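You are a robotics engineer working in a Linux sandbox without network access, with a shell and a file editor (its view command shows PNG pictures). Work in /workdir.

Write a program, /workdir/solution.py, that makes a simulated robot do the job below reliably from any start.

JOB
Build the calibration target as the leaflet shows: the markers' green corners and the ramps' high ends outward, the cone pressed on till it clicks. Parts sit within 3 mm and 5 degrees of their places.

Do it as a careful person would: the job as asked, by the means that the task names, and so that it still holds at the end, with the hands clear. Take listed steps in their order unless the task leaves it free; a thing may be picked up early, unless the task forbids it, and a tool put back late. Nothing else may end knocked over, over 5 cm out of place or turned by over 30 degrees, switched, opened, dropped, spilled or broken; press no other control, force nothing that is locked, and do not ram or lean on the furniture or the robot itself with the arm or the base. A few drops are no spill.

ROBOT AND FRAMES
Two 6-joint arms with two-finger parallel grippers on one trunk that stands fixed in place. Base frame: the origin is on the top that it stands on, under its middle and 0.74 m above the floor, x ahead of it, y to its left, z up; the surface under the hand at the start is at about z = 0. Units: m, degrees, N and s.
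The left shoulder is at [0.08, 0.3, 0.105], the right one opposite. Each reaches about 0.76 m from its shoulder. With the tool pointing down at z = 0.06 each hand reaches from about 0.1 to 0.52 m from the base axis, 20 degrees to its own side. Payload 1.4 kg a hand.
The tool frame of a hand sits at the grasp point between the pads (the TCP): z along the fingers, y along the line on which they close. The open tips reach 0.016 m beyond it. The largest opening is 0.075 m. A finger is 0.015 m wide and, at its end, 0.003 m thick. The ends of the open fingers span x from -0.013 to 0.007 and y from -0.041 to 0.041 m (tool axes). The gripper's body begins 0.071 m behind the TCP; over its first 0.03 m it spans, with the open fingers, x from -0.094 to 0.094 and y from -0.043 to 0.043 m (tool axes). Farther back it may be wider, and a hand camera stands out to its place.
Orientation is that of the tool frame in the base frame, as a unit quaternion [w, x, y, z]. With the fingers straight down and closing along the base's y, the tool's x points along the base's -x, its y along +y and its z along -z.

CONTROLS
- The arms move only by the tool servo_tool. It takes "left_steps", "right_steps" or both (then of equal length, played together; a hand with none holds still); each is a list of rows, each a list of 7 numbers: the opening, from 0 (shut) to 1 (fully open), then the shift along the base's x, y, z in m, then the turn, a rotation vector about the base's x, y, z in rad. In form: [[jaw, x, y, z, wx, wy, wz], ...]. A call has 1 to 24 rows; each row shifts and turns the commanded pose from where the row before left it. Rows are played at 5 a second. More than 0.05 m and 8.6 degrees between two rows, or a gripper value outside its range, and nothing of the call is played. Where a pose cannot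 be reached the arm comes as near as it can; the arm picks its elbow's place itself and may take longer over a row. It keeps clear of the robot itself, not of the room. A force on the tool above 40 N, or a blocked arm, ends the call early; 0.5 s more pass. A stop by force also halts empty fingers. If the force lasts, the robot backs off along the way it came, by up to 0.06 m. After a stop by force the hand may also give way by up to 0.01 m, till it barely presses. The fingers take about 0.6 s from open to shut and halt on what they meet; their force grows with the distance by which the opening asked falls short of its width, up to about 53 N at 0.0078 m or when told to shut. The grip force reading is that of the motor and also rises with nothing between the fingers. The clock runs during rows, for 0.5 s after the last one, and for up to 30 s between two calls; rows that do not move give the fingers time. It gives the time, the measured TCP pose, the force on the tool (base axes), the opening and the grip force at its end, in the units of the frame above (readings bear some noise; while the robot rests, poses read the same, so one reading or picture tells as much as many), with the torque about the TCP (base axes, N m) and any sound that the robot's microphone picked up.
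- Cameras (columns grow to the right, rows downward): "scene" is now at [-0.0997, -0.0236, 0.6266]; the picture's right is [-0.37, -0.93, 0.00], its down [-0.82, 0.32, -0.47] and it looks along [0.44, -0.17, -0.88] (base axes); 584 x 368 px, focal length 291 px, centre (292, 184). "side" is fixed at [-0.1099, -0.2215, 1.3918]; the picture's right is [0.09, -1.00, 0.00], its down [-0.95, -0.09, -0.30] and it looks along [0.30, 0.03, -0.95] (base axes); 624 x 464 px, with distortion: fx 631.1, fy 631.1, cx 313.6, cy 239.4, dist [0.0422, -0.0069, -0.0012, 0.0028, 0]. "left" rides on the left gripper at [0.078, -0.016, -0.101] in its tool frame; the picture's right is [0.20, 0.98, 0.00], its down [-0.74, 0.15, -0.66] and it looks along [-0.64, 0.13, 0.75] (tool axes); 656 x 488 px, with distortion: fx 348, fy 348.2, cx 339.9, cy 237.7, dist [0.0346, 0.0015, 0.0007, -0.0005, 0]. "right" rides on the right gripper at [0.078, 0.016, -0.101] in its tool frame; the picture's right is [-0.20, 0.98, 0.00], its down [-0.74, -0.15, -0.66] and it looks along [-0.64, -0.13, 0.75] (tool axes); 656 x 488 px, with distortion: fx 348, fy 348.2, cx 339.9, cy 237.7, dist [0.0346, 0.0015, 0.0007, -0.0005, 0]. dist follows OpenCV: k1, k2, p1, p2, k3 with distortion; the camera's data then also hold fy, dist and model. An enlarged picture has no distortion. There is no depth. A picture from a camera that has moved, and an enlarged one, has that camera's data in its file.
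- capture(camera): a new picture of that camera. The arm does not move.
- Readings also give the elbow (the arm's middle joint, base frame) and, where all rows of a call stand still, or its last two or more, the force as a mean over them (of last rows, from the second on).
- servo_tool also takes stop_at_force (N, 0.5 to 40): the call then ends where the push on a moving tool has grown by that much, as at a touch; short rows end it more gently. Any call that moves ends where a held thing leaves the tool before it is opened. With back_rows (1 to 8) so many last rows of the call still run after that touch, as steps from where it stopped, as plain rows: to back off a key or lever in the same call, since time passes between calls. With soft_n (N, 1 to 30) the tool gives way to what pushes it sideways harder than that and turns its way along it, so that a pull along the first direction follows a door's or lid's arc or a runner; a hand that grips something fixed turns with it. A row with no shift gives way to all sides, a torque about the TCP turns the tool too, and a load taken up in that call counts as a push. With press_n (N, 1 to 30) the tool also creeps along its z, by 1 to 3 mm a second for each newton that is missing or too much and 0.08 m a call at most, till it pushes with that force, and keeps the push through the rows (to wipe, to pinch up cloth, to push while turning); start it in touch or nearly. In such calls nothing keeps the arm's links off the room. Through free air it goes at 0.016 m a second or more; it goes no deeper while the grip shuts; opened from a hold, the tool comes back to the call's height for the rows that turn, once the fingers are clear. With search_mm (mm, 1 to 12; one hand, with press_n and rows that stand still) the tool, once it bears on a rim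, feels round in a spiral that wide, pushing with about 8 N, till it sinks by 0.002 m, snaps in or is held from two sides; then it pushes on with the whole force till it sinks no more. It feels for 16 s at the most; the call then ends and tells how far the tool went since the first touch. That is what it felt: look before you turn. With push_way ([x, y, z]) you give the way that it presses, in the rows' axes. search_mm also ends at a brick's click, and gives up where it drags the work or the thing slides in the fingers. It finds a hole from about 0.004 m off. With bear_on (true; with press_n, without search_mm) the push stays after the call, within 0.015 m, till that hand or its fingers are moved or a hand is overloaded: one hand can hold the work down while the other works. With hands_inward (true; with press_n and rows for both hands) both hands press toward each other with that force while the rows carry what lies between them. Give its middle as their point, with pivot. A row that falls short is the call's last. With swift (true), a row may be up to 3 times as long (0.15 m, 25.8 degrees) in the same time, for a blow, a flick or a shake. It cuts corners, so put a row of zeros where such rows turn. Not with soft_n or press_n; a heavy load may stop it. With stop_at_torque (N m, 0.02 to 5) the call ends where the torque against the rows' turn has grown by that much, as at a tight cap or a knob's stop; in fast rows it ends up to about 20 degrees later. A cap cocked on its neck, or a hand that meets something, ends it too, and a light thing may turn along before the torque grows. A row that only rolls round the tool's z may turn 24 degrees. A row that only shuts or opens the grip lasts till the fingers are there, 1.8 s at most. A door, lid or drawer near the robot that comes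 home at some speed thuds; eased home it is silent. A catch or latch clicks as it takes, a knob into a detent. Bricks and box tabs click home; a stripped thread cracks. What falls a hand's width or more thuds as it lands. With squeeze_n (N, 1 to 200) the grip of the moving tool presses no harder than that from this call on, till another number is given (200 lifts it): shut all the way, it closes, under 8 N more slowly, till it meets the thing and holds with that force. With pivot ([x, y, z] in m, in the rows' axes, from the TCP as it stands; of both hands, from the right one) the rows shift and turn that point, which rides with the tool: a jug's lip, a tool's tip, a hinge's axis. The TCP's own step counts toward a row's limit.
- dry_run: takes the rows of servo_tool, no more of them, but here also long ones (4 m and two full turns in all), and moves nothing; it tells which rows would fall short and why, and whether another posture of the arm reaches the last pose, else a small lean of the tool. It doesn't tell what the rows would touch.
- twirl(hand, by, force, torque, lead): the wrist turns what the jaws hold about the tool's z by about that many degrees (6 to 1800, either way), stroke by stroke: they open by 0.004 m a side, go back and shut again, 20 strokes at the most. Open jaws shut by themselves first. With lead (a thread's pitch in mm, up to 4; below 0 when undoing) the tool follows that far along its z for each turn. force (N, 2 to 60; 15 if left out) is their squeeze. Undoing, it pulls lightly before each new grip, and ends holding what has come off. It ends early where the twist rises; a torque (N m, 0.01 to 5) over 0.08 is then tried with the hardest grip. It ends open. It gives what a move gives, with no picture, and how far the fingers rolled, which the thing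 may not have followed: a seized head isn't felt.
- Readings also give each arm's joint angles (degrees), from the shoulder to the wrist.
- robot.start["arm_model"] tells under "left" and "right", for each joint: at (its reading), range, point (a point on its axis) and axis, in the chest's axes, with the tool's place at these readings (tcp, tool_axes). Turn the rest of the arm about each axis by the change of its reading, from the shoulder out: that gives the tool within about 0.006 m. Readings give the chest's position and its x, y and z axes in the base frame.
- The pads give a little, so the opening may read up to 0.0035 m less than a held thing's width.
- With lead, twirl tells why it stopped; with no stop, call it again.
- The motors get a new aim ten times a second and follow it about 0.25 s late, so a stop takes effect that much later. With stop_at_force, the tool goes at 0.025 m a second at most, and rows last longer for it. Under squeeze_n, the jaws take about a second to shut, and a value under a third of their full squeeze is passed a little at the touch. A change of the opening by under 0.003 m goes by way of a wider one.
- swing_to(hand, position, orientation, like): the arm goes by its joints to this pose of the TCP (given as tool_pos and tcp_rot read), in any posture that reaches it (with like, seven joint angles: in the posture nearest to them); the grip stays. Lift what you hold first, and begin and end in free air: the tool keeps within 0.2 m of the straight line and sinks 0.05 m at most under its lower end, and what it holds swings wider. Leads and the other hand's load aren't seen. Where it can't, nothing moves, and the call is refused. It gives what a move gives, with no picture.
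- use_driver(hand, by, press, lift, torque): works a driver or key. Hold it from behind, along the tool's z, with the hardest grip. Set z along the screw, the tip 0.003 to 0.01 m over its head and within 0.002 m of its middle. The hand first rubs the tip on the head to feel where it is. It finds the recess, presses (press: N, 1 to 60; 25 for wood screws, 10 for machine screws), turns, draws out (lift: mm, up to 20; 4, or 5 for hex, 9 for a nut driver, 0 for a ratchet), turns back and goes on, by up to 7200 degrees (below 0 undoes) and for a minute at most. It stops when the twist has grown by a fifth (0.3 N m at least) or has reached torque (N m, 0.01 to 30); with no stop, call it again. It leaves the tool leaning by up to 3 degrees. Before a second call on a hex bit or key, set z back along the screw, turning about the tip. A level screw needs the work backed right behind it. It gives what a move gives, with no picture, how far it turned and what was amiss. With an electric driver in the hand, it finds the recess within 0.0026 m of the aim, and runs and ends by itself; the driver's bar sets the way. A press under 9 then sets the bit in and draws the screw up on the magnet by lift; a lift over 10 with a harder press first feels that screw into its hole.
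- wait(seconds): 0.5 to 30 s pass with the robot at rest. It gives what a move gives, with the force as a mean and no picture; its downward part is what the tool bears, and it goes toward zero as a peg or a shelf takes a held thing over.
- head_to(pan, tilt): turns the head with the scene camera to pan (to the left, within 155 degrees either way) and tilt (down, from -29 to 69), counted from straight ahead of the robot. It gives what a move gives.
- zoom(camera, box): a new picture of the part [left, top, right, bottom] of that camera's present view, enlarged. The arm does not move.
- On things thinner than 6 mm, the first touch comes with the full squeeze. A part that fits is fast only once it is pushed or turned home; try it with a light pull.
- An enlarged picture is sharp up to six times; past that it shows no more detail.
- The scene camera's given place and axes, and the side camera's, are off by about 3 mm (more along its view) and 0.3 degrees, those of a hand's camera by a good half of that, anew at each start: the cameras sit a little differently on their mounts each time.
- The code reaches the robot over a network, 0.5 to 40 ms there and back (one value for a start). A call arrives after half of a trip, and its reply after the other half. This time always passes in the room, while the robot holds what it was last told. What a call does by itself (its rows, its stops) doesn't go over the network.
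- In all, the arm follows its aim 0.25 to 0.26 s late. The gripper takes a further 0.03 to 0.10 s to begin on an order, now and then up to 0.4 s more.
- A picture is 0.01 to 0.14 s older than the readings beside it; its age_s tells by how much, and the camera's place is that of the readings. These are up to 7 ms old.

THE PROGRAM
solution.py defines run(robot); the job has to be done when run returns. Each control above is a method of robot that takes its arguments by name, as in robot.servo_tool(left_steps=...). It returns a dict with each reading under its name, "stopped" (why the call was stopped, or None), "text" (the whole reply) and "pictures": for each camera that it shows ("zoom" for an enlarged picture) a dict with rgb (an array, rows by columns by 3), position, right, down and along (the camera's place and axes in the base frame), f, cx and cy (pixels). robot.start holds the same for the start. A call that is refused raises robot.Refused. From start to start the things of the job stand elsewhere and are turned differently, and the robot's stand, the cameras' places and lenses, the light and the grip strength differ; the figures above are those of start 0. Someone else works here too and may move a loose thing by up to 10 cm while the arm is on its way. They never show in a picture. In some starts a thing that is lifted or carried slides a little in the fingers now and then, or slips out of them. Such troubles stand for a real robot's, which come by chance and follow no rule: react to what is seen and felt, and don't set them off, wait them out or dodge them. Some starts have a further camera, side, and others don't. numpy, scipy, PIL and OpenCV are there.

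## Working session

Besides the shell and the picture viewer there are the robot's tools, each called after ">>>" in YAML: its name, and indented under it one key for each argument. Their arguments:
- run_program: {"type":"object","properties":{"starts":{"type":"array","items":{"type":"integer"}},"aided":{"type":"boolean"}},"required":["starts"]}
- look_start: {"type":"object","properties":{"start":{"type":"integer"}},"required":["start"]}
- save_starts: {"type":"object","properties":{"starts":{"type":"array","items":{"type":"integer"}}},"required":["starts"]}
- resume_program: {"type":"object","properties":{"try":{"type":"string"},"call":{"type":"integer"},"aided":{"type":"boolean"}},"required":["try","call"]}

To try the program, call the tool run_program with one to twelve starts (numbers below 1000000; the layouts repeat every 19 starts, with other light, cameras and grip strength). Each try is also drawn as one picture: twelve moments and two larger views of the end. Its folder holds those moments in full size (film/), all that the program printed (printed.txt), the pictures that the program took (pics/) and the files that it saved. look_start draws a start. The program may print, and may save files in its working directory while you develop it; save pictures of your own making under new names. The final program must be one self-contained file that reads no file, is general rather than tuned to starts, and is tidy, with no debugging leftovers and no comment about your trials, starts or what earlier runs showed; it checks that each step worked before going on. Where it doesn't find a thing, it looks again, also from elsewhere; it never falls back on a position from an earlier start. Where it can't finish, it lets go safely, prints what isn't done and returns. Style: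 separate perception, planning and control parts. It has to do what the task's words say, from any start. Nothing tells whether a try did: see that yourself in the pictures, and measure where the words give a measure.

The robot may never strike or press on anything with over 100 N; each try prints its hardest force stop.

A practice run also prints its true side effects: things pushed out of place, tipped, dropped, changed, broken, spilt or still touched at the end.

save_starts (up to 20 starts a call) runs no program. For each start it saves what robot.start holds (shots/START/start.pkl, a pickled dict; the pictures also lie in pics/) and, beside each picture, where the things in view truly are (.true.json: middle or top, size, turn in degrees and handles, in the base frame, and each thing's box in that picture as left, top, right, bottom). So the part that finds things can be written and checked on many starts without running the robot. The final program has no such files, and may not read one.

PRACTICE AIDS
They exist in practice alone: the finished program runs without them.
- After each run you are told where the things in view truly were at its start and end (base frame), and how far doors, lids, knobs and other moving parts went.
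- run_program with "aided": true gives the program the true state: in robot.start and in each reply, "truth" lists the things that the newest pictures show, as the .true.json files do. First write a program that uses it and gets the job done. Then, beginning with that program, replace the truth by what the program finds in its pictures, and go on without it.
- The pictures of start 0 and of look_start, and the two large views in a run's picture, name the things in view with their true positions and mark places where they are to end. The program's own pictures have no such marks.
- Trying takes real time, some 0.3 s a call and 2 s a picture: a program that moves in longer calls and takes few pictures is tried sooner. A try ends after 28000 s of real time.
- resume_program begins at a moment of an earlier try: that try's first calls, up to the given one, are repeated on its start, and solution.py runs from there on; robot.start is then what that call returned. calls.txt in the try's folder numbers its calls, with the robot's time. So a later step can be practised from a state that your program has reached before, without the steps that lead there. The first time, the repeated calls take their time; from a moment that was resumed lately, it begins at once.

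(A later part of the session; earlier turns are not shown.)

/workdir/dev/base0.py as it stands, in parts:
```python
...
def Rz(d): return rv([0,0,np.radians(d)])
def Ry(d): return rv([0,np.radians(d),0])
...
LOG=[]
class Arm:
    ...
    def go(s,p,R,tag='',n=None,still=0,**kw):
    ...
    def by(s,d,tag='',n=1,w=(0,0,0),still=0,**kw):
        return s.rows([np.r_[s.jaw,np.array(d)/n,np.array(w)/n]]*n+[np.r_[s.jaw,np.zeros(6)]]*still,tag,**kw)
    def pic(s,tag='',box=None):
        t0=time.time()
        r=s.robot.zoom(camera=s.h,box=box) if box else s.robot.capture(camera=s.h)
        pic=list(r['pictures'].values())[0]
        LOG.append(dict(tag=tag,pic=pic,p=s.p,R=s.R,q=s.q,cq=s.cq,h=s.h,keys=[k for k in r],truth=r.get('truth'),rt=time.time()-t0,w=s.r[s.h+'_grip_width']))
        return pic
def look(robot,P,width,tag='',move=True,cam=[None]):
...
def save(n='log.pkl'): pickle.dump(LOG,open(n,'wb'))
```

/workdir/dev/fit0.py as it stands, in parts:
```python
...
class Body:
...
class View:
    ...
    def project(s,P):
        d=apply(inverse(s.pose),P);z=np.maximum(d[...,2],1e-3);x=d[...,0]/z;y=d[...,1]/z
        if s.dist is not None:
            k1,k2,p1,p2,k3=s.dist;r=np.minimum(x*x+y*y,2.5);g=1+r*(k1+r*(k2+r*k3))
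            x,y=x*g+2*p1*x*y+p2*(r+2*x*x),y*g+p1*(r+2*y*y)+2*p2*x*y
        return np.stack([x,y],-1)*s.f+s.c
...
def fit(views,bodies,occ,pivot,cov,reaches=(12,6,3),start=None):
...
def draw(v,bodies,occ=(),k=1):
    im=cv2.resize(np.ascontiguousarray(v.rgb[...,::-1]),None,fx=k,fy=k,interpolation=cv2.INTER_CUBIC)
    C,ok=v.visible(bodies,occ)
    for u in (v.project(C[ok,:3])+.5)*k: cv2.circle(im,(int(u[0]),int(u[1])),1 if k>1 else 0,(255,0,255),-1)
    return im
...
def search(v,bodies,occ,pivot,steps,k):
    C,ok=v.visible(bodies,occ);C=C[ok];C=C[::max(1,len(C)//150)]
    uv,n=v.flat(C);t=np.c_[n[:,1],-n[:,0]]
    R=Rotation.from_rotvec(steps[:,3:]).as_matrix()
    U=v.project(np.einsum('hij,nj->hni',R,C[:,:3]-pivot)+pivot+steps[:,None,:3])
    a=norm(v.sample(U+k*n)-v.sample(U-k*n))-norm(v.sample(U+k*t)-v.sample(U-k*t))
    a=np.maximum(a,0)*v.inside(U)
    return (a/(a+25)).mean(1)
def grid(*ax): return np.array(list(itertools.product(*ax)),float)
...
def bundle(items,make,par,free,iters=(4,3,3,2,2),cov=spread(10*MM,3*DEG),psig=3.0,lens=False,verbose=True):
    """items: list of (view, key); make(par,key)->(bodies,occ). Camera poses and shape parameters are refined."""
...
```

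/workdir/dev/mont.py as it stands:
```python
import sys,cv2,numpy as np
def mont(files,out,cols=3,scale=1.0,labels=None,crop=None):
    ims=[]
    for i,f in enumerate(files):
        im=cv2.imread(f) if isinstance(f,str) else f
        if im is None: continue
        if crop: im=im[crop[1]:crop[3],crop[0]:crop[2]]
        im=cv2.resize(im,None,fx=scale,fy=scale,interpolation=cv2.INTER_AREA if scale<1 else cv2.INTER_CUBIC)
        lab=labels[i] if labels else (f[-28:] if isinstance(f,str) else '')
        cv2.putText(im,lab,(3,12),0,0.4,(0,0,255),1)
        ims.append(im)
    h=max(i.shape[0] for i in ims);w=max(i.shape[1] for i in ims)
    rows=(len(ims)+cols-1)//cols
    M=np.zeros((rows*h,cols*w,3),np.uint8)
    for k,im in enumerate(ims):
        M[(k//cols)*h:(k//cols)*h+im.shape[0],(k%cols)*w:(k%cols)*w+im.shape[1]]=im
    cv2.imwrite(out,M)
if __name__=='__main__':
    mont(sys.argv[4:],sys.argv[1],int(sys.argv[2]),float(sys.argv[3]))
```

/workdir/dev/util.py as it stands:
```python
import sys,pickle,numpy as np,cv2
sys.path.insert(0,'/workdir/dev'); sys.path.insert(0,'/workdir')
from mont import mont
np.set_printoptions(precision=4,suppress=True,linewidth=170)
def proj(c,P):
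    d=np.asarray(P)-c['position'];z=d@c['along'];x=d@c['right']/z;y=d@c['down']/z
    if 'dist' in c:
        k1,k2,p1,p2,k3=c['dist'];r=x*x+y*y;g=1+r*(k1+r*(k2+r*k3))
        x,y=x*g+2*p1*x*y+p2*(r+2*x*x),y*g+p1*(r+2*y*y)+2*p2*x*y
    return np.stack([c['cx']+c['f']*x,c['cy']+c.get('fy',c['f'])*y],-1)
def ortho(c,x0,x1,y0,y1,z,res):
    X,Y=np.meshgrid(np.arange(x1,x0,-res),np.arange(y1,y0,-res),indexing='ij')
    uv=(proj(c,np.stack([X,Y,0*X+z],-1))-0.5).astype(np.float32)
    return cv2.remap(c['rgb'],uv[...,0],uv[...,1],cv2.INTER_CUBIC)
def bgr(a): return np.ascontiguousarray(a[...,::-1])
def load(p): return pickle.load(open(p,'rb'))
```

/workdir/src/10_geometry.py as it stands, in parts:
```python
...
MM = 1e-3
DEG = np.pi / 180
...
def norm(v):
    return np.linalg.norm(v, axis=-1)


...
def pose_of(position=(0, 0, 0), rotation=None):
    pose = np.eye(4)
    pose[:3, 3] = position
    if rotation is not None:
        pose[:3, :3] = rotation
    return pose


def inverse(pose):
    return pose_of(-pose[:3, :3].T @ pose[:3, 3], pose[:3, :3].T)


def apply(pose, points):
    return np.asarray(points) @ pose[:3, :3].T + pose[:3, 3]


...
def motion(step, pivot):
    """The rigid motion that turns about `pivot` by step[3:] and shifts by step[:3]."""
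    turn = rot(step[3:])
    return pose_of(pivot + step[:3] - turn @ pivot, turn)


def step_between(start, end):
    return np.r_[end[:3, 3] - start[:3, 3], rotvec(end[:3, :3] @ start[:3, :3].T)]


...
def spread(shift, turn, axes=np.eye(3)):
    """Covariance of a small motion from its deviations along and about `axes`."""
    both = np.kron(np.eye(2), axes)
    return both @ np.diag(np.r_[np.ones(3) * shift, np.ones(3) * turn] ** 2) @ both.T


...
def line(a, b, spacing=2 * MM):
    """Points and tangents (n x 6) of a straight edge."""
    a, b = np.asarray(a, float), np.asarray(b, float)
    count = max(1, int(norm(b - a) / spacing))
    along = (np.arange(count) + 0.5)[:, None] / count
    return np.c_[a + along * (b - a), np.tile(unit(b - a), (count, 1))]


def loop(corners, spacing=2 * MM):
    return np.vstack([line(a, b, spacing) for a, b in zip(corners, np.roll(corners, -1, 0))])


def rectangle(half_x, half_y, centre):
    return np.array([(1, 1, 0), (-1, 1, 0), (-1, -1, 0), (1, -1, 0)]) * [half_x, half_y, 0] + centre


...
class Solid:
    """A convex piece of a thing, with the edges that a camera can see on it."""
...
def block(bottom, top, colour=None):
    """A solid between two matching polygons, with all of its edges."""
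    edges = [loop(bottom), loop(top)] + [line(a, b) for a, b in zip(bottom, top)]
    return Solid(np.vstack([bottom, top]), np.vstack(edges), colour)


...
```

```bash
cd /workdir
cat dev/base0.py > solution.py; cat >> solution.py <<'E'
import builtins
_f=open('log.txt','w')
def print(*a): builtins.print(*a,file=_f,flush=True)
def run(robot):
    a=Arm(robot,'right');b=Arm(robot,'left')
    def over(a,x,y,z,yaw,tilt,tag):
        az=np.degrees(np.arctan2(y-a.k.pt[0][1],x-0.06))
        a.go([x,y,z],Rz(az)@Ry(-tilt)@Rz(yaw)@D,tag,still=1);a.pic(tag);a.pic(tag+'z',[170,0,498,244])
    a.go([0.3,-0.3,0.15],D,'up')
    a.go([0.15,-0.62,0.14],Rz(-75)@D,'park')
    for arm in (a,b):
      for j in (1,0.7,0.4,0.15,0,1):
        arm.jaw=j;arm.by([0,0,0],'jaw',n=2);arm.pic('jaw');arm.pic('jawz',[200,100,480,308])
    over(a,0.26,-0.495,0.1,0,0,'mk');over(a,0.26,-0.495,0.09,80,0,'mk');over(a,0.26,-0.53,0.09,-80,0,'mk');over(a,0.29,-0.5,0.11,0,20,'mk')
    T={t['name']:t['centre'] for t in robot.start['truth']}
    for n in('large','small'):
        c=T[n+' step disc'];over(a,c[0]-0.01,c[1],0.1,0,15,n)
    over(a,0.29,-0.2,0.15,0,5,'cal')
    over(a,0.24,0.03,0.17,0,12,'po');over(a,0.25,0.08,0.17,0,22,'po');over(a,0.25,0.06,0.16,60,15,'po');over(a,0.34,0.02,0.15,-70,15,'sp');over(a,0.35,0.0,0.14,0,18,'sp')
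    a.go([0.33,-0.05,0.25],Rz(43)@Ry(-45)@D,'mid')
    u=np.array([0.3+0.09,0,0.25-0.635]);u/=np.linalg.norm(u);z=np.array([0,1.,0])
    for x in (u,np.cross(z,u)):
        a.go([0.3,0.08,0.25],np.c_[x,np.cross(z,x),z],'side')
        look(robot,[0.3,-0.02,0.25],0.5,'grip');LOG[-1]['arm']=(a.p,a.R,a.q)
        look(robot,[0.3,0.04,0.25],0.2,'gripz',False);LOG[-1]['arm']=(a.p,a.R,a.q)
        a.jaw=0.3;a.by([0,0,0],'jaw',n=2)
        look(robot,[0.3,0.02,0.25],0.35,'gripc',False);LOG[-1]['arm']=(a.p,a.R,a.q)
        a.jaw=1
    a.go([0.33,-0.05,0.25],Rz(43)@Ry(-45)@D,'mid')
    a.go([0.3,-0.3,0.15],D,'up')
    b.go([0.33,0.28,0.15],D,'up')
    over(b,0.39,0.12,0.1,0,5,'left');over(b,0.39,0.12,0.1,-60,5,'left');over(b,0.27,0.1,0.16,0,5,'left');over(b,0.36,0.03,0.14,-60,15,'left')
    save()
E
```

```text
(no output)
```

>>> run_program:
  starts: [0,5,8,13,3,15]
  aided: true

```text
start 0: the program ran to its end; ended at 93 s after 106 calls; force stops 0; side effects: none; picture: runs/004_start0/film.png
truly, at the start (base frame, m): medium ball post middle [0.282, 0.143, 0.044], turned -90.0 degrees; short ball post middle [0.222, 0.027, 0.034], turned -90.0 degrees; short ball post middle [0.222, 0.143, 0.034], turned -90.0 degrees; tall ball post middle [0.282, 0.027, 0.054], turned -90.0 degrees; medium ball post middle [0.222, 0.085, 0.044], turned -90.0 degrees; tall ball post middle [0.282, 0.085, 0.054], turned -90.0 degrees; corner marker middle [0.226, -0.425, 0.02], turned -90.0 degrees; corner marker middle [0.226, -0.495, 0.02], turned 0.0 degrees; corner marker middle [0.298, -0.425, 0.02], turned 0.0 degrees; corner marker middle [0.298, -0.565, 0.02], turned 180.0 degrees; ramp block middle [0.226, -0.565, 0.029], turned -90.0 degrees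; ramp block middle [0.298, -0.495, 0.029], turned 0.0 degrees; steel spindle middle [0.365, 0.015, 0.038], turned -90.0 degrees; large step disc middle [0.475, -0.472, 0.006], turned -115.0 degrees; medium step disc middle [0.396, 0.099, 0.006], turned -107.0 degrees; small step disc middle [0.398, -0.431, 0.006], turned -107.0 degrees
truly, at the end (base frame, m): medium ball post middle [0.282, 0.143, 0.044], turned -90.0 degrees; short ball post middle [0.222, 0.027, 0.034], turned -90.0 degrees; short ball post middle [0.222, 0.143, 0.034], turned -90.0 degrees; tall ball post middle [0.282, 0.027, 0.054], turned -90.0 degrees; medium ball post middle [0.222, 0.085, 0.044], turned -90.0 degrees; tall ball post middle [0.282, 0.085, 0.054], turned -90.0 degrees; corner marker middle [0.226, -0.425, 0.02], turned -90.0 degrees; corner marker middle [0.226, -0.495, 0.02], turned 0.0 degrees; corner marker middle [0.298, -0.425, 0.02], turned 0.0 degrees; corner marker middle [0.298, -0.565, 0.02], turned 180.0 degrees; ramp block middle [0.226, -0.565, 0.029], turned -90.0 degrees; ramp block middle [0.298, -0.495, 0.029], turned 0.0 degrees; steel spindle middle [0.365, 0.015, 0.038], turned -90.0 degrees; large step disc middle [0.475, -0.472, 0.006], turned -115.0 degrees; medium step disc middle [0.396, 0.099, 0.006], turned -107.0 degrees; small step disc middle [0.398, -0.431, 0.006], turned -107.0 degrees

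start 5: the program ran to its end; ended at 95 s after 106 calls; force stops 0; side effects: none; picture: runs/004_start5/film.png
truly, at the start (base frame, m): medium ball post middle [0.282, 0.143, 0.044], turned -90.0 degrees; short ball post middle [0.222, 0.027, 0.034], turned -90.0 degrees; short ball post middle [0.222, 0.143, 0.034], turned -90.0 degrees; tall ball post middle [0.282, 0.027, 0.054], turned -90.0 degrees; medium ball post middle [0.222, 0.085, 0.044], turned -90.0 degrees; tall ball post middle [0.282, 0.085, 0.054], turned -90.0 degrees; corner marker middle [0.226, -0.425, 0.02], turned -90.0 degrees; corner marker middle [0.226, -0.495, 0.02], turned 0.0 degrees; corner marker middle [0.298, -0.425, 0.02], turned 0.0 degrees; corner marker middle [0.298, -0.565, 0.02], turned 180.0 degrees; ramp block middle [0.226, -0.565, 0.029], turned -90.0 degrees; ramp block middle [0.298, -0.495, 0.029], turned 0.0 degrees; steel spindle middle [0.365, 0.015, 0.038], turned -90.0 degrees; large step disc middle [0.458, -0.506, 0.006], turned -94.0 degrees; medium step disc middle [0.435, -0.031, 0.006], turned -80.0 degrees; small step disc middle [0.397, -0.338, 0.006], turned -70.0 degrees
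truly, at the end (base frame, m): medium ball post middle [0.282, 0.143, 0.044], turned -90.0 degrees; short ball post middle [0.222, 0.027, 0.034], turned -90.0 degrees; short ball post middle [0.222, 0.143, 0.034], turned -90.0 degrees; tall ball post middle [0.282, 0.027, 0.054], turned -90.0 degrees; medium ball post middle [0.222, 0.085, 0.044], turned -90.0 degrees; tall ball post middle [0.282, 0.085, 0.054], turned -90.0 degrees; corner marker middle [0.226, -0.425, 0.02], turned -90.0 degrees; corner marker middle [0.226, -0.495, 0.02], turned 0.0 degrees; corner marker middle [0.298, -0.425, 0.02], turned 0.0 degrees; corner marker middle [0.298, -0.565, 0.02], turned 180.0 degrees; ramp block middle [0.226, -0.565, 0.029], turned -90.0 degrees; ramp block middle [0.298, -0.495, 0.029], turned 0.0 degrees; steel spindle middle [0.365, 0.015, 0.038], turned -90.0 degrees; large step disc middle [0.458, -0.506, 0.006], turned -94.0 degrees; medium step disc middle [0.435, -0.031, 0.006], turned -80.0 degrees; small step disc middle [0.397, -0.338, 0.006], turned -70.0 degrees

start 8: the program ran to its end; ended at 94 s after 106 calls; force stops 0; side effects: none; picture: runs/004_start8/film.png
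truly, at the start (base frame, m): medium ball post middle [0.282, 0.143, 0.044], turned -90.0 degrees; short ball post middle [0.222, 0.027, 0.034], turned -90.0 degrees; short ball post middle [0.222, 0.143, 0.034], turned -90.0 degrees; tall ball post middle [0.282, 0.027, 0.054], turned -90.0 degrees; medium ball post middle [0.222, 0.085, 0.044], turned -90.0 degrees; tall ball post middle [0.282, 0.085, 0.054], turned -90.0 degrees; corner marker middle [0.226, -0.425, 0.02], turned -90.0 degrees; corner marker middle [0.226, -0.495, 0.02], turned 0.0 degrees; corner marker middle [0.298, -0.425, 0.02], turned 0.0 degrees; corner marker middle [0.298, -0.565, 0.02], turned 180.0 degrees; ramp block middle [0.226, -0.565, 0.029], turned -90.0 degrees; ramp block middle [0.298, -0.495, 0.029], turned 0.0 degrees; steel spindle middle [0.365, 0.015, 0.038], turned -90.0 degrees; large step disc middle [0.395, -0.498, 0.006], turned -84.0 degrees; medium step disc middle [0.454, 0.025, 0.006], turned -58.0 degrees; small step disc middle [0.409, -0.419, 0.006], turned -84.0 degrees
truly, at the end (base frame, m): medium ball post middle [0.282, 0.143, 0.044], turned -90.0 degrees; short ball post middle [0.222, 0.027, 0.034], turned -90.0 degrees; short ball post middle [0.222, 0.143, 0.034], turned -90.0 degrees; tall ball post middle [0.282, 0.027, 0.054], turned -90.0 degrees; medium ball post middle [0.222, 0.085, 0.044], turned -90.0 degrees; tall ball post middle [0.282, 0.085, 0.054], turned -90.0 degrees; corner marker middle [0.226, -0.425, 0.02], turned -90.0 degrees; corner marker middle [0.226, -0.495, 0.02], turned 0.0 degrees; corner marker middle [0.298, -0.425, 0.02], turned 0.0 degrees; corner marker middle [0.298, -0.565, 0.02], turned 180.0 degrees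; ramp block middle [0.226, -0.565, 0.029], turned -90.0 degrees; ramp block middle [0.298, -0.495, 0.029], turned 0.0 degrees; steel spindle middle [0.365, 0.015, 0.038], turned -90.0 degrees; large step disc middle [0.395, -0.498, 0.006], turned -84.0 degrees; medium step disc middle [0.454, 0.025, 0.006], turned -58.0 degrees; small step disc middle [0.409, -0.419, 0.006], turned -84.0 degrees

start 13: the program ran to its end; ended at 93 s after 106 calls; force stops 0; side effects: none; picture: runs/004_start13/film.png
truly, at the start (base frame, m): medium ball post middle [0.282, 0.143, 0.044], turned -90.0 degrees; short ball post middle [0.222, 0.027, 0.034], turned -90.0 degrees; short ball post middle [0.222, 0.143, 0.034], turned -90.0 degrees; tall ball post middle [0.282, 0.027, 0.054], turned -90.0 degrees; medium ball post middle [0.222, 0.085, 0.044], turned -90.0 degrees; tall ball post middle [0.282, 0.085, 0.054], turned -90.0 degrees; corner marker middle [0.226, -0.425, 0.02], turned -90.0 degrees; corner marker middle [0.226, -0.495, 0.02], turned 0.0 degrees; corner marker middle [0.298, -0.425, 0.02], turned 0.0 degrees; corner marker middle [0.298, -0.565, 0.02], turned 180.0 degrees; ramp block middle [0.226, -0.565, 0.029], turned -90.0 degrees; ramp block middle [0.298, -0.495, 0.029], turned 0.0 degrees; steel spindle middle [0.365, 0.015, 0.038], turned -90.0 degrees; large step disc middle [0.409, -0.51, 0.006], turned -106.0 degrees; medium step disc middle [0.358, 0.099, 0.006], turned -73.0 degrees; small step disc middle [0.374, -0.433, 0.006], turned -93.0 degrees
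truly, at the end (base frame, m): medium ball post middle [0.282, 0.143, 0.044], turned -90.0 degrees; short ball post middle [0.222, 0.027, 0.034], turned -90.0 degrees; short ball post middle [0.222, 0.143, 0.034], turned -90.0 degrees; tall ball post middle [0.282, 0.027, 0.054], turned -90.0 degrees; medium ball post middle [0.222, 0.085, 0.044], turned -90.0 degrees; tall ball post middle [0.282, 0.085, 0.054], turned -90.0 degrees; corner marker middle [0.226, -0.425, 0.02], turned -90.0 degrees; corner marker middle [0.226, -0.495, 0.02], turned 0.0 degrees; corner marker middle [0.298, -0.425, 0.02], turned 0.0 degrees; corner marker middle [0.298, -0.565, 0.02], turned 180.0 degrees; ramp block middle [0.226, -0.565, 0.029], turned -90.0 degrees; ramp block middle [0.298, -0.495, 0.029], turned 0.0 degrees; steel spindle middle [0.365, 0.015, 0.038], turned -90.0 degrees; large step disc middle [0.409, -0.51, 0.006], turned -106.0 degrees; medium step disc middle [0.358, 0.099, 0.006], turned -73.0 degrees; small step disc middle [0.374, -0.433, 0.006], turned -93.0 degrees

start 3: the program ran to its end; ended at 93 s after 106 calls; force stops 0; side effects: none; picture: runs/004_start3/film.png
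truly, at the start (base frame, m): medium ball post middle [0.282, 0.143, 0.044], turned -90.0 degrees; short ball post middle [0.222, 0.027, 0.034], turned -90.0 degrees; short ball post middle [0.222, 0.143, 0.034], turned -90.0 degrees; tall ball post middle [0.282, 0.027, 0.054], turned -90.0 degrees; medium ball post middle [0.222, 0.085, 0.044], turned -90.0 degrees; tall ball post middle [0.282, 0.085, 0.054], turned -90.0 degrees; corner marker middle [0.226, -0.425, 0.02], turned -90.0 degrees; corner marker middle [0.226, -0.495, 0.02], turned 0.0 degrees; corner marker middle [0.298, -0.425, 0.02], turned 0.0 degrees; corner marker middle [0.298, -0.565, 0.02], turned 180.0 degrees; ramp block middle [0.226, -0.565, 0.029], turned -90.0 degrees; ramp block middle [0.298, -0.495, 0.029], turned 0.0 degrees; steel spindle middle [0.365, 0.015, 0.038], turned -90.0 degrees; large step disc middle [0.419, -0.531, 0.006], turned -81.0 degrees; medium step disc middle [0.425, 0.115, 0.006], turned -101.0 degrees; small step disc middle [0.445, -0.436, 0.006], turned -103.0 degrees
truly, at the end (base frame, m): medium ball post middle [0.282, 0.143, 0.044], turned -90.0 degrees; short ball post middle [0.222, 0.027, 0.034], turned -90.0 degrees; short ball post middle [0.222, 0.143, 0.034], turned -90.0 degrees; tall ball post middle [0.282, 0.027, 0.054], turned -90.0 degrees; medium ball post middle [0.222, 0.085, 0.044], turned -90.0 degrees; tall ball post middle [0.282, 0.085, 0.054], turned -90.0 degrees; corner marker middle [0.226, -0.425, 0.02], turned -90.0 degrees; corner marker middle [0.226, -0.495, 0.02], turned 0.0 degrees; corner marker middle [0.298, -0.425, 0.02], turned 0.0 degrees; corner marker middle [0.298, -0.565, 0.02], turned 180.0 degrees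; ramp block middle [0.226, -0.565, 0.029], turned -90.0 degrees; ramp block middle [0.298, -0.495, 0.029], turned 0.0 degrees; steel spindle middle [0.365, 0.015, 0.038], turned -90.0 degrees; large step disc middle [0.419, -0.531, 0.006], turned -81.0 degrees; medium step disc middle [0.425, 0.115, 0.006], turned -101.0 degrees; small step disc middle [0.445, -0.436, 0.006], turned -103.0 degrees

start 15: the program ran to its end; ended at 92 s after 106 calls; force stops 0; side effects: none; picture: runs/004_start15/film.png
truly, at the start (base frame, m): medium ball post middle [0.282, 0.143, 0.044], turned -90.0 degrees; short ball post middle [0.222, 0.027, 0.034], turned -90.0 degrees; short ball post middle [0.222, 0.143, 0.034], turned -90.0 degrees; tall ball post middle [0.282, 0.027, 0.054], turned -90.0 degrees; medium ball post middle [0.222, 0.085, 0.044], turned -90.0 degrees; tall ball post middle [0.282, 0.085, 0.054], turned -90.0 degrees; corner marker middle [0.226, -0.425, 0.02], turned -90.0 degrees; corner marker middle [0.226, -0.495, 0.02], turned 0.0 degrees; corner marker middle [0.298, -0.425, 0.02], turned 0.0 degrees; corner marker middle [0.298, -0.565, 0.02], turned 180.0 degrees; ramp block middle [0.226, -0.565, 0.029], turned -90.0 degrees; ramp block middle [0.298, -0.495, 0.029], turned 0.0 degrees; steel spindle middle [0.365, 0.015, 0.038], turned -90.0 degrees; large step disc middle [0.413, -0.543, 0.006], turned -101.0 degrees; medium step disc middle [0.397, 0.085, 0.006], turned -101.0 degrees; small step disc middle [0.412, -0.394, 0.006], turned -114.0 degrees
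truly, at the end (base frame, m): medium ball post middle [0.282, 0.143, 0.044], turned -90.0 degrees; short ball post middle [0.222, 0.027, 0.034], turned -90.0 degrees; short ball post middle [0.222, 0.143, 0.034], turned -90.0 degrees; tall ball post middle [0.282, 0.027, 0.054], turned -90.0 degrees; medium ball post middle [0.222, 0.085, 0.044], turned -90.0 degrees; tall ball post middle [0.282, 0.085, 0.054], turned -90.0 degrees; corner marker middle [0.226, -0.425, 0.02], turned -90.0 degrees; corner marker middle [0.226, -0.495, 0.02], turned 0.0 degrees; corner marker middle [0.298, -0.425, 0.02], turned 0.0 degrees; corner marker middle [0.298, -0.565, 0.02], turned 180.0 degrees; ramp block middle [0.226, -0.565, 0.029], turned -90.0 degrees; ramp block middle [0.298, -0.495, 0.029], turned 0.0 degrees; steel spindle middle [0.365, 0.015, 0.038], turned -90.0 degrees; large step disc middle [0.413, -0.543, 0.006], turned -101.0 degrees; medium step disc middle [0.397, 0.085, 0.006], turned -101.0 degrees; small step disc middle [0.412, -0.394, 0.006], turned -114.0 degrees
```

```bash
cd /workdir; grep -c IK runs/004_start0/log.txt; python3 - <<'E'
import sys; sys.path.insert(0,'dev')
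from util import *
L=load('runs/004_start5/log.pkl')
P=[l for l in L if 'pic' in l and l['tag'].startswith('grip')]
ims=[(255*(bgr(l['pic']['rgb'])/255.)**0.6).astype(np.uint8) for l in P]
mont(ims,'view/a.png',3,1.0)
P=[l for l in L if 'pic' in l and l['tag'] in('mkz','smallz','poz','spz','leftz')]
P=[P[i] for i in (0,1,4,5,8,9,12)]+[[l for l in L if 'pic' in l and l['tag']=='jawz'][2]]
mont([bgr(l['pic']['rgb']) for l in P],'view/b.png',4,0.67)
E
```

```text
0
```

View /workdir/view/a.png

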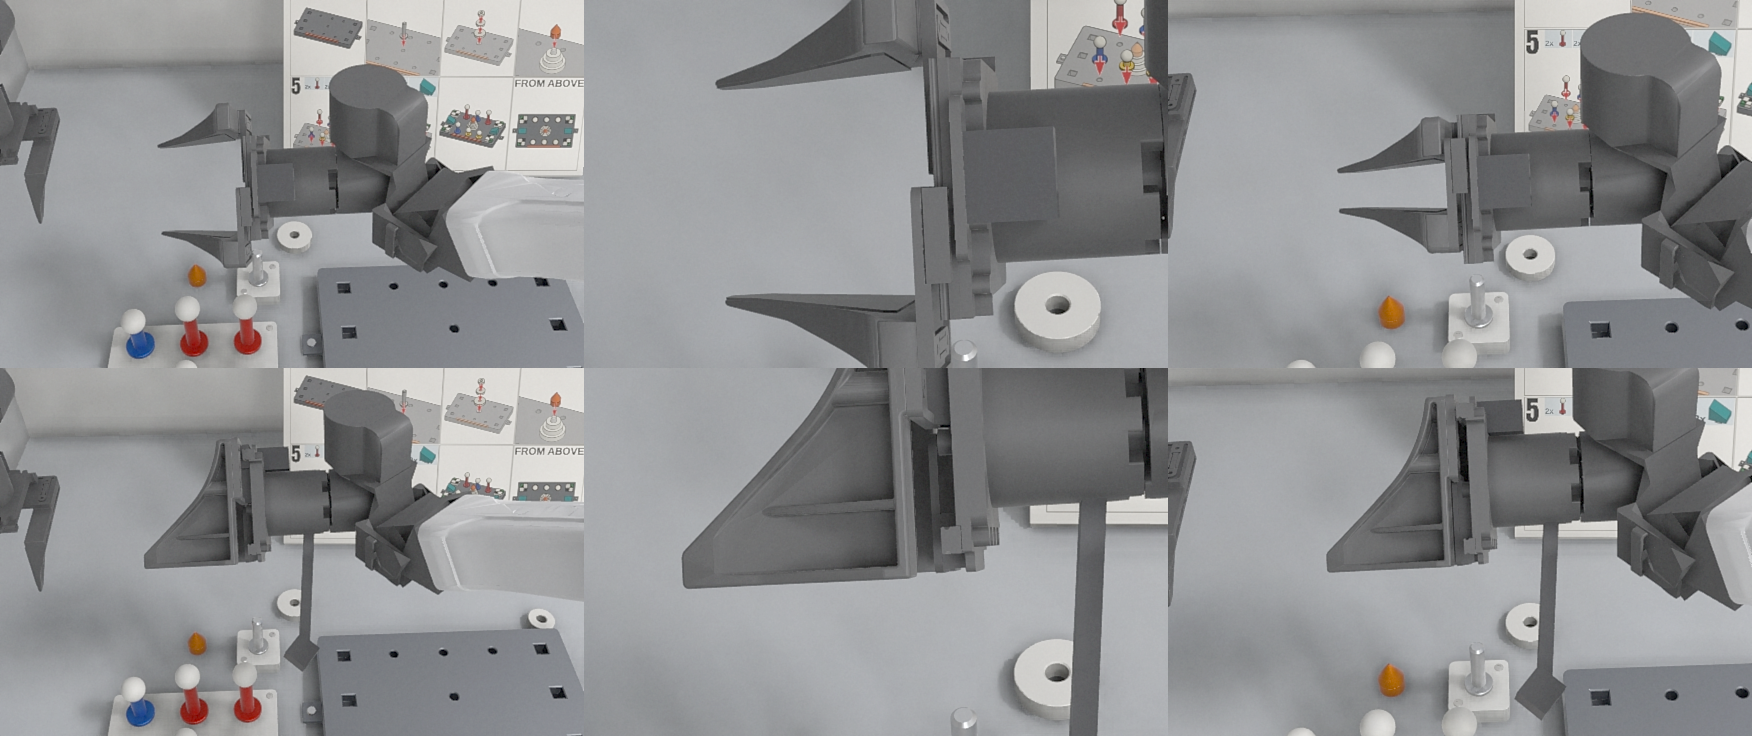

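View /workdir/view/b.png

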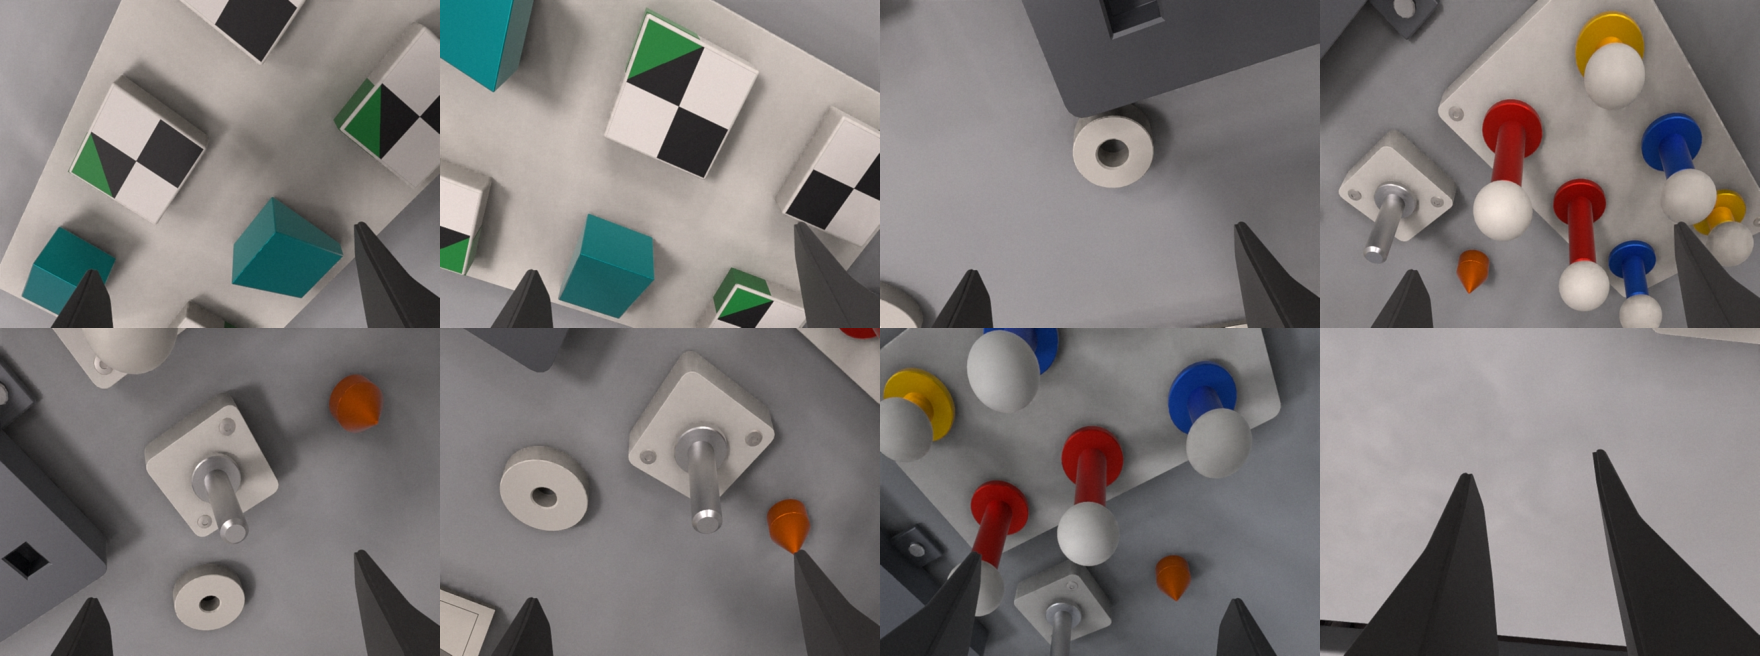

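```bash
cd /workdir; cat > dev/an4.py <<'E'
import sys; sys.path.insert(0,'dev')
from util import *
from fit0 import *
def finger(p,side,w,T):
    S=[]
    for k in range(4):
        z,xf,xb,yi,yo,yb=[p[f'{n}{k}'] for n in('z','xf','xb','yi','yo','yb')]
        S.append(np.array([(xf,yi,z),(xf,yo,z),(xb,yb,z),(xb,yi,z)])*MM*[1,side,1])
    sol=[Solid(np.vstack([a,b]),np.vstack([line(u,v,1.5*MM) for u,v in zip(a,b)])) for a,b in zip(S,S[1:])]
    return Body(sol,loop(S[0],0.7*MM),T@pose_of([0,side*w/2,0]))
par={}
for k,row in enumerate([(16,6.5,-5,0,2.5,2.5),(-6,7,-27,1,9,9),(-40,7,-60,2.5,27,22),(-55,7,-85,3,27,22)]):
    par.update({f'{n}{k}':x for n,x in zip(('z','xf','xb','yi','yo','yb'),row)})
items=[];sc=[]
for s in (0,5,8,13,3,15):
    L=load(f'runs/004_start{s}/log.pkl')
    for l in L:
        if 'pic' in l and l['tag'] in('jaw','jawz'):
            v=View(l['pic']);v.pose=inverse(pose_of(l['p'],l['R']))@v.pose;v.given=v.pose.copy();v.l=l;v.s=s
            items.append((v,round(l['w'],4)))
        if 'pic' in l and l['tag'] in('grip','gripc') and s==5:
            v=View(l['pic']);v.pose=inverse(pose_of(*l['arm'][:2]))@v.pose;v.given=v.pose.copy();sc.append((v,0.075 if l['tag']=='grip' else 0.0225))
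print([w for v,w in items[:24:2]]);print(items[0][0].pose,items[12][0].pose)
mk=lambda p,w:([finger(p,s,w,np.eye(4)) for s in(1,-1)],[])
cov=spread(1.7*MM,0.17*DEG)
free=['z0','z1','z2','xf0','xf1','xf2','xb0','xb1','yi0','yi1','yi2','yo0','yo1','yo2','yo3']
par=bundle([i for i in items if i[0].l['tag']=='jaw'],mk,par,free,(16,12,10,8,6,5,4),cov,psig=1)
for (v,_),(z,_) in zip(items[::2],items[1::2]): z.pose=v.pose.copy()
par=bundle(items,mk,par,free,(8,6,4,3,3,3),cov,psig=1)
for i in range(0,len(items),12):
    E=np.array([step_between(v.given,v.pose) for v,_ in items[i:i+12]])/np.r_[[MM]*3,[DEG]*3]
    T=np.array([apply(v.pose@inverse(v.given),[0,0,0.01])-[0,0,0.01] for v,_ in items[i:i+12]])/MM
    print(items[i][0].s,items[i][0].l['h'],np.round(E.mean(0),2),'tip',np.round(T[0],2),np.round(T[1],2),np.round(T[5],2),np.round(T[11],2))
ims=[draw(v,mk(par,w)[0]) for v,w in (items[0],items[5],items[12])]
for v,w in sc[1:]:
    B=mk(par,w)[0]
    for c in([-0.044,0,-0.080],):
        B.append(Body([block(rectangle(.05,.043,np.array([-0.044,0,-0.058])),rectangle(.05,.043,np.array([-0.044,0,-0.085]))),block(rectangle(.016,.016,np.array([0.085,0.016,-0.094])),rectangle(.016,.016,np.array([0.085,0.016,-0.125])))],pose=np.eye(4)))
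    G=grid(*[np.linspace(-15,15,11)*MM]*3);st=np.c_[G,0*G];i=search(v,B[:2],[],np.zeros(3),st,3).argmax()
    x=fit([v],B[:2],[],np.zeros(3),spread(10*MM,3*DEG),(10,6,4,3),st[i])[0];v.pose=inverse(motion(x,np.zeros(3)))@v.pose
    ims.append(draw(v,B,k=2)[120:608,200:856])
mont(ims,'view/a.png',3,0.9)
E
python3 dev/an4.py
```

```text
[0.075, 0.053, 0.03, 0.011, 0.0, 0.0749, 0.075, 0.053, 0.03, 0.011, 0.0, 0.075]
[[-0.2024 -0.7368 -0.6451  0.0773]
 [ 0.9793 -0.1529 -0.1327  0.016 ]
 [-0.0008 -0.6586  0.7525 -0.1009]
 [ 0.      0.      0.      1.    ]] [[ 0.2023 -0.7386 -0.6431  0.0779]
 [ 0.9793  0.154   0.1312 -0.0162]
 [ 0.0021 -0.6563  0.7545 -0.1005]
 [ 0.      0.      0.      1.    ]]
z0=11.25(0.13) z1=-16.25(0.14) z2=-53.42(0.16) xf0=7.36(0.10) xf1=8.42(0.09) xf2=9.24(0.09) xb0=-4.96(0.13) xb1=-26.86(0.14) yi0=-0.58(0.02) yi1=-0.01(0.01) yi2=2.08(0.02) yo0=1.83(0.03) yo1=6.21(0.03) yo2=20.99(0.05) yo3=22.76(0.07) score [0.63 0.48] 
z0=8.71(0.11) z1=-16.86(0.11) z2=-57.22(0.14) xf0=8.29(0.10) xf1=8.64(0.09) xf2=9.39(0.09) xb0=-3.42(0.10) xb1=-25.70(0.12) yi0=-0.84(0.01) yi1=-0.13(0.01) yi2=2.20(0.01) yo0=1.88(0.01) yo1=6.23(0.01) yo2=22.49(0.04) yo3=22.74(0.10) score [0.64 0.48] 
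0 right [-0.02 -0.47 -0.72 -0.12 -0.01  0.02] tip [ 2.04  0.24 -4.07] [ 1.98  0.28 -4.36] [-0.16 -0.24 -0.85] [ 2.39  0.05 -4.29]
0 left [-1.14  0.81 -0.31  0.04 -0.06  0.23] tip [ 0.73 -0.04 -3.51] [ 0.69 -0.1  -3.87] [-1.45  0.4  -0.33] [ 0.59  0.11 -3.88]
5 right [-2.15  0.17  1.7  -0.06 -0.04 -0.1 ] tip [-0.69  0.77 -0.69] [-0.71  0.77 -1.18] [-3.02  0.24  2.71] [-0.74  0.72 -1.13]
5 left [-0.09  0.03 -1.87  0.07  0.04  0.18] tip [ 1.91 -0.65 -4.7 ] [ 1.94 -0.74 -5.38] [-0.47 -0.32 -1.49] [ 1.93 -0.67 -5.38]
8 right [-0.22 -2.81 -1.2  -0.13  0.14  0.03] tip [ 2.03 -2.23 -4.11] [ 2.02 -2.19 -4.34] [-0.5  -2.73 -0.16] [ 2.05 -2.15 -4.36]
8 left [ 0.44  2.69  0.05 -0.01 -0.05  0.19] tip [ 2.17  2.12 -2.82] [ 2.15  2.07 -3.33] [-0.42  2.64  0.98] [ 2.16  2.17 -3.34]
13 right [-1.57  0.24  1.26 -0.31 -0.02 -0.11] tip [ 0.27  1.38 -1.56] [ 0.15  1.43 -1.93] [-1.89  0.83  1.42] [ 0.26  1.48 -2.04]
13 left [-1.89  3.08  0.45  0.14 -0.12  0.16] tip [-0.22  2.27 -2.55] [-0.24  2.22 -3.14] [-2.68  2.74  0.89] [-0.34  2.25 -3.03]
3 right [-1.36 -0.92 -2.08 -0.13 -0.09 -0.05] tip [ 0.67 -0.17 -5.73] [ 0.53 -0.1  -6.11] [-1.76 -0.61 -2.14] [ 0.47 -0.26 -5.72]
3 left [-1.31  3.07 -1.29  0.21 -0.04  0.07] tip [ 0.51  2.36 -4.04] [ 0.5   2.3  -4.64] [-1.71  2.64 -0.98] [ 0.47  2.22 -4.73]
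15 right [-1.8  -1.36 -0.24 -0.1   0.06 -0.08] tip [ 0.19 -0.65 -3.03] [ 0.13 -0.63 -3.5 ] [-2.   -1.21  0.01] [ 0.5  -0.64 -3.95]
15 left [ 1.49  1.29 -2.19  0.08  0.06  0.1 ] tip [ 3.66  0.67 -5.38] [ 3.65  0.69 -5.72] [ 1.45  1.1  -2.16] [ 3.85  0.41 -5.61]
```

View /workdir/view/a.png

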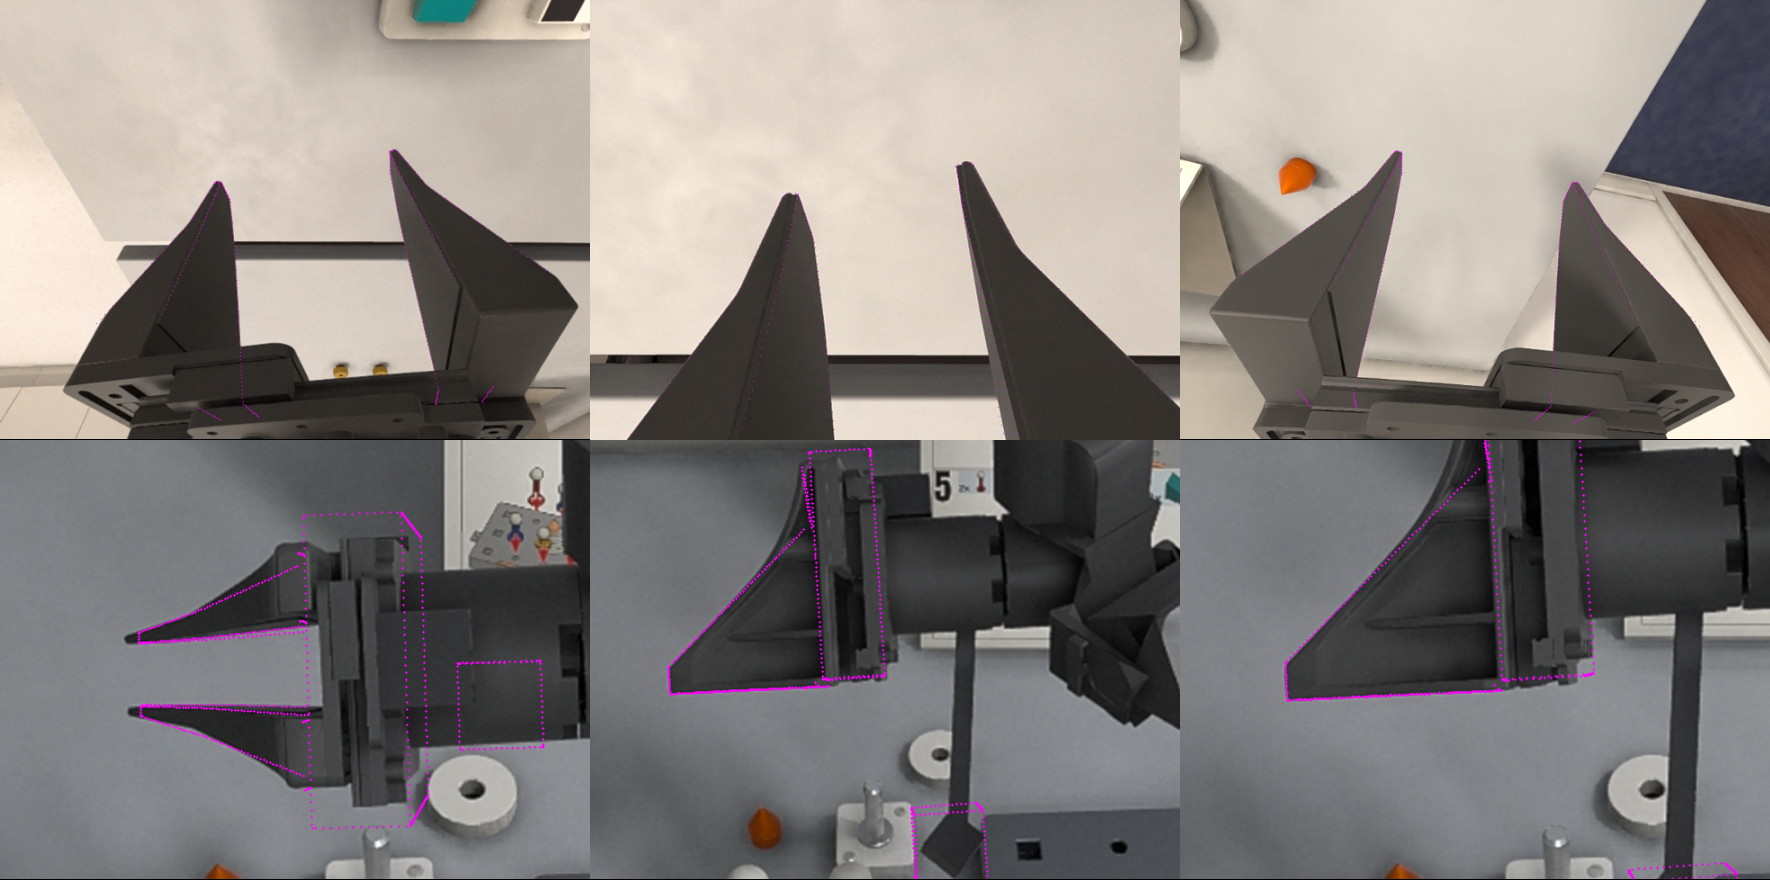

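```bash
cd /workdir; cat > dev/an5.py <<'E'
import sys; sys.path.insert(0,'dev')
from util import *
from fit0 import *
from scipy.optimize import least_squares
ALL=[]
for s in (0,5,8,13,3,15):
    L=load(f'runs/004_start{s}/log.pkl')
    for h in('right','left'):
        ls=[l for l in L if 'pic' in l and l['tag']=='jawz' and l['h']==h][:4]
        obs=[]
        for l in ls:
            v=View(l['pic']);v.pose=inverse(pose_of(l['p'],l['R']))@v.pose
            g=cv2.resize(v.img.mean(2),None,fx=4,fy=4,interpolation=cv2.INTER_CUBIC)
            for sd in(1,-1):
                u=(v.project(np.array([0.007,sd*(l['w']/2+0.0005),0.012]))*4).astype(int)
                c=g[u[1]-140:u[1]+140,max(u[0]-110,0):u[0]+110];th=(np.percentile(c,3)+np.percentile(c,70))/2
                n,lab,st,_=cv2.connectedComponentsWithStats((c<th).astype(np.uint8));k=1+st[1:,4].argmax()
                ys,xs=np.nonzero(lab==k);m=ys<ys.min()+16
                obs.append((v,sd,l['w'],np.array([xs[m].mean()+max(u[0]-110,0),ys.min()+u[1]-140])/4-0.375))
        f=lambda x:np.hstack([v.project(np.array([x[0],x[1]+sd*(w/2+x[3]),x[2]]))-u for v,sd,w,u in obs])
        r=least_squares(f,[0.007,0,0.012,0],loss='soft_l1');print(s,h,np.round(r.x*1e3,2),np.round(np.abs(r.fun).max(),1));ALL.append(r.x*1e3)
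print(np.mean(ALL,0),np.std(ALL,0))
E
python3 dev/an5.py
```

```text
0 right [ 4.94 -0.19 15.54  1.66] 0.9
0 left [ 6.21  0.02 14.88  1.67] 0.8
5 right [ 7.83 -0.69 11.91  1.6 ] 0.9
5 left [ 5.21  0.76 16.09  1.57] 0.4
8 right [ 4.97  2.3  15.21  1.6 ] 0.7
8 left [ 4.82 -2.18 14.25  1.64] 0.7
13 right [ 6.79 -1.39 13.08  1.7 ] 1.0
13 left [ 7.13 -2.26 14.39  1.71] 0.7
3 right [ 6.4   0.2  17.18  1.68] 0.7
3 left [ 6.54 -2.31 15.68  1.63] 0.9
15 right [ 6.81  0.69 14.59  1.65] 1.1
15 left [ 3.29 -0.75 16.63  1.63] 0.6
[ 5.9139 -0.4828 14.9536  1.6457] [1.219  1.3479 1.4053 0.0411]
```

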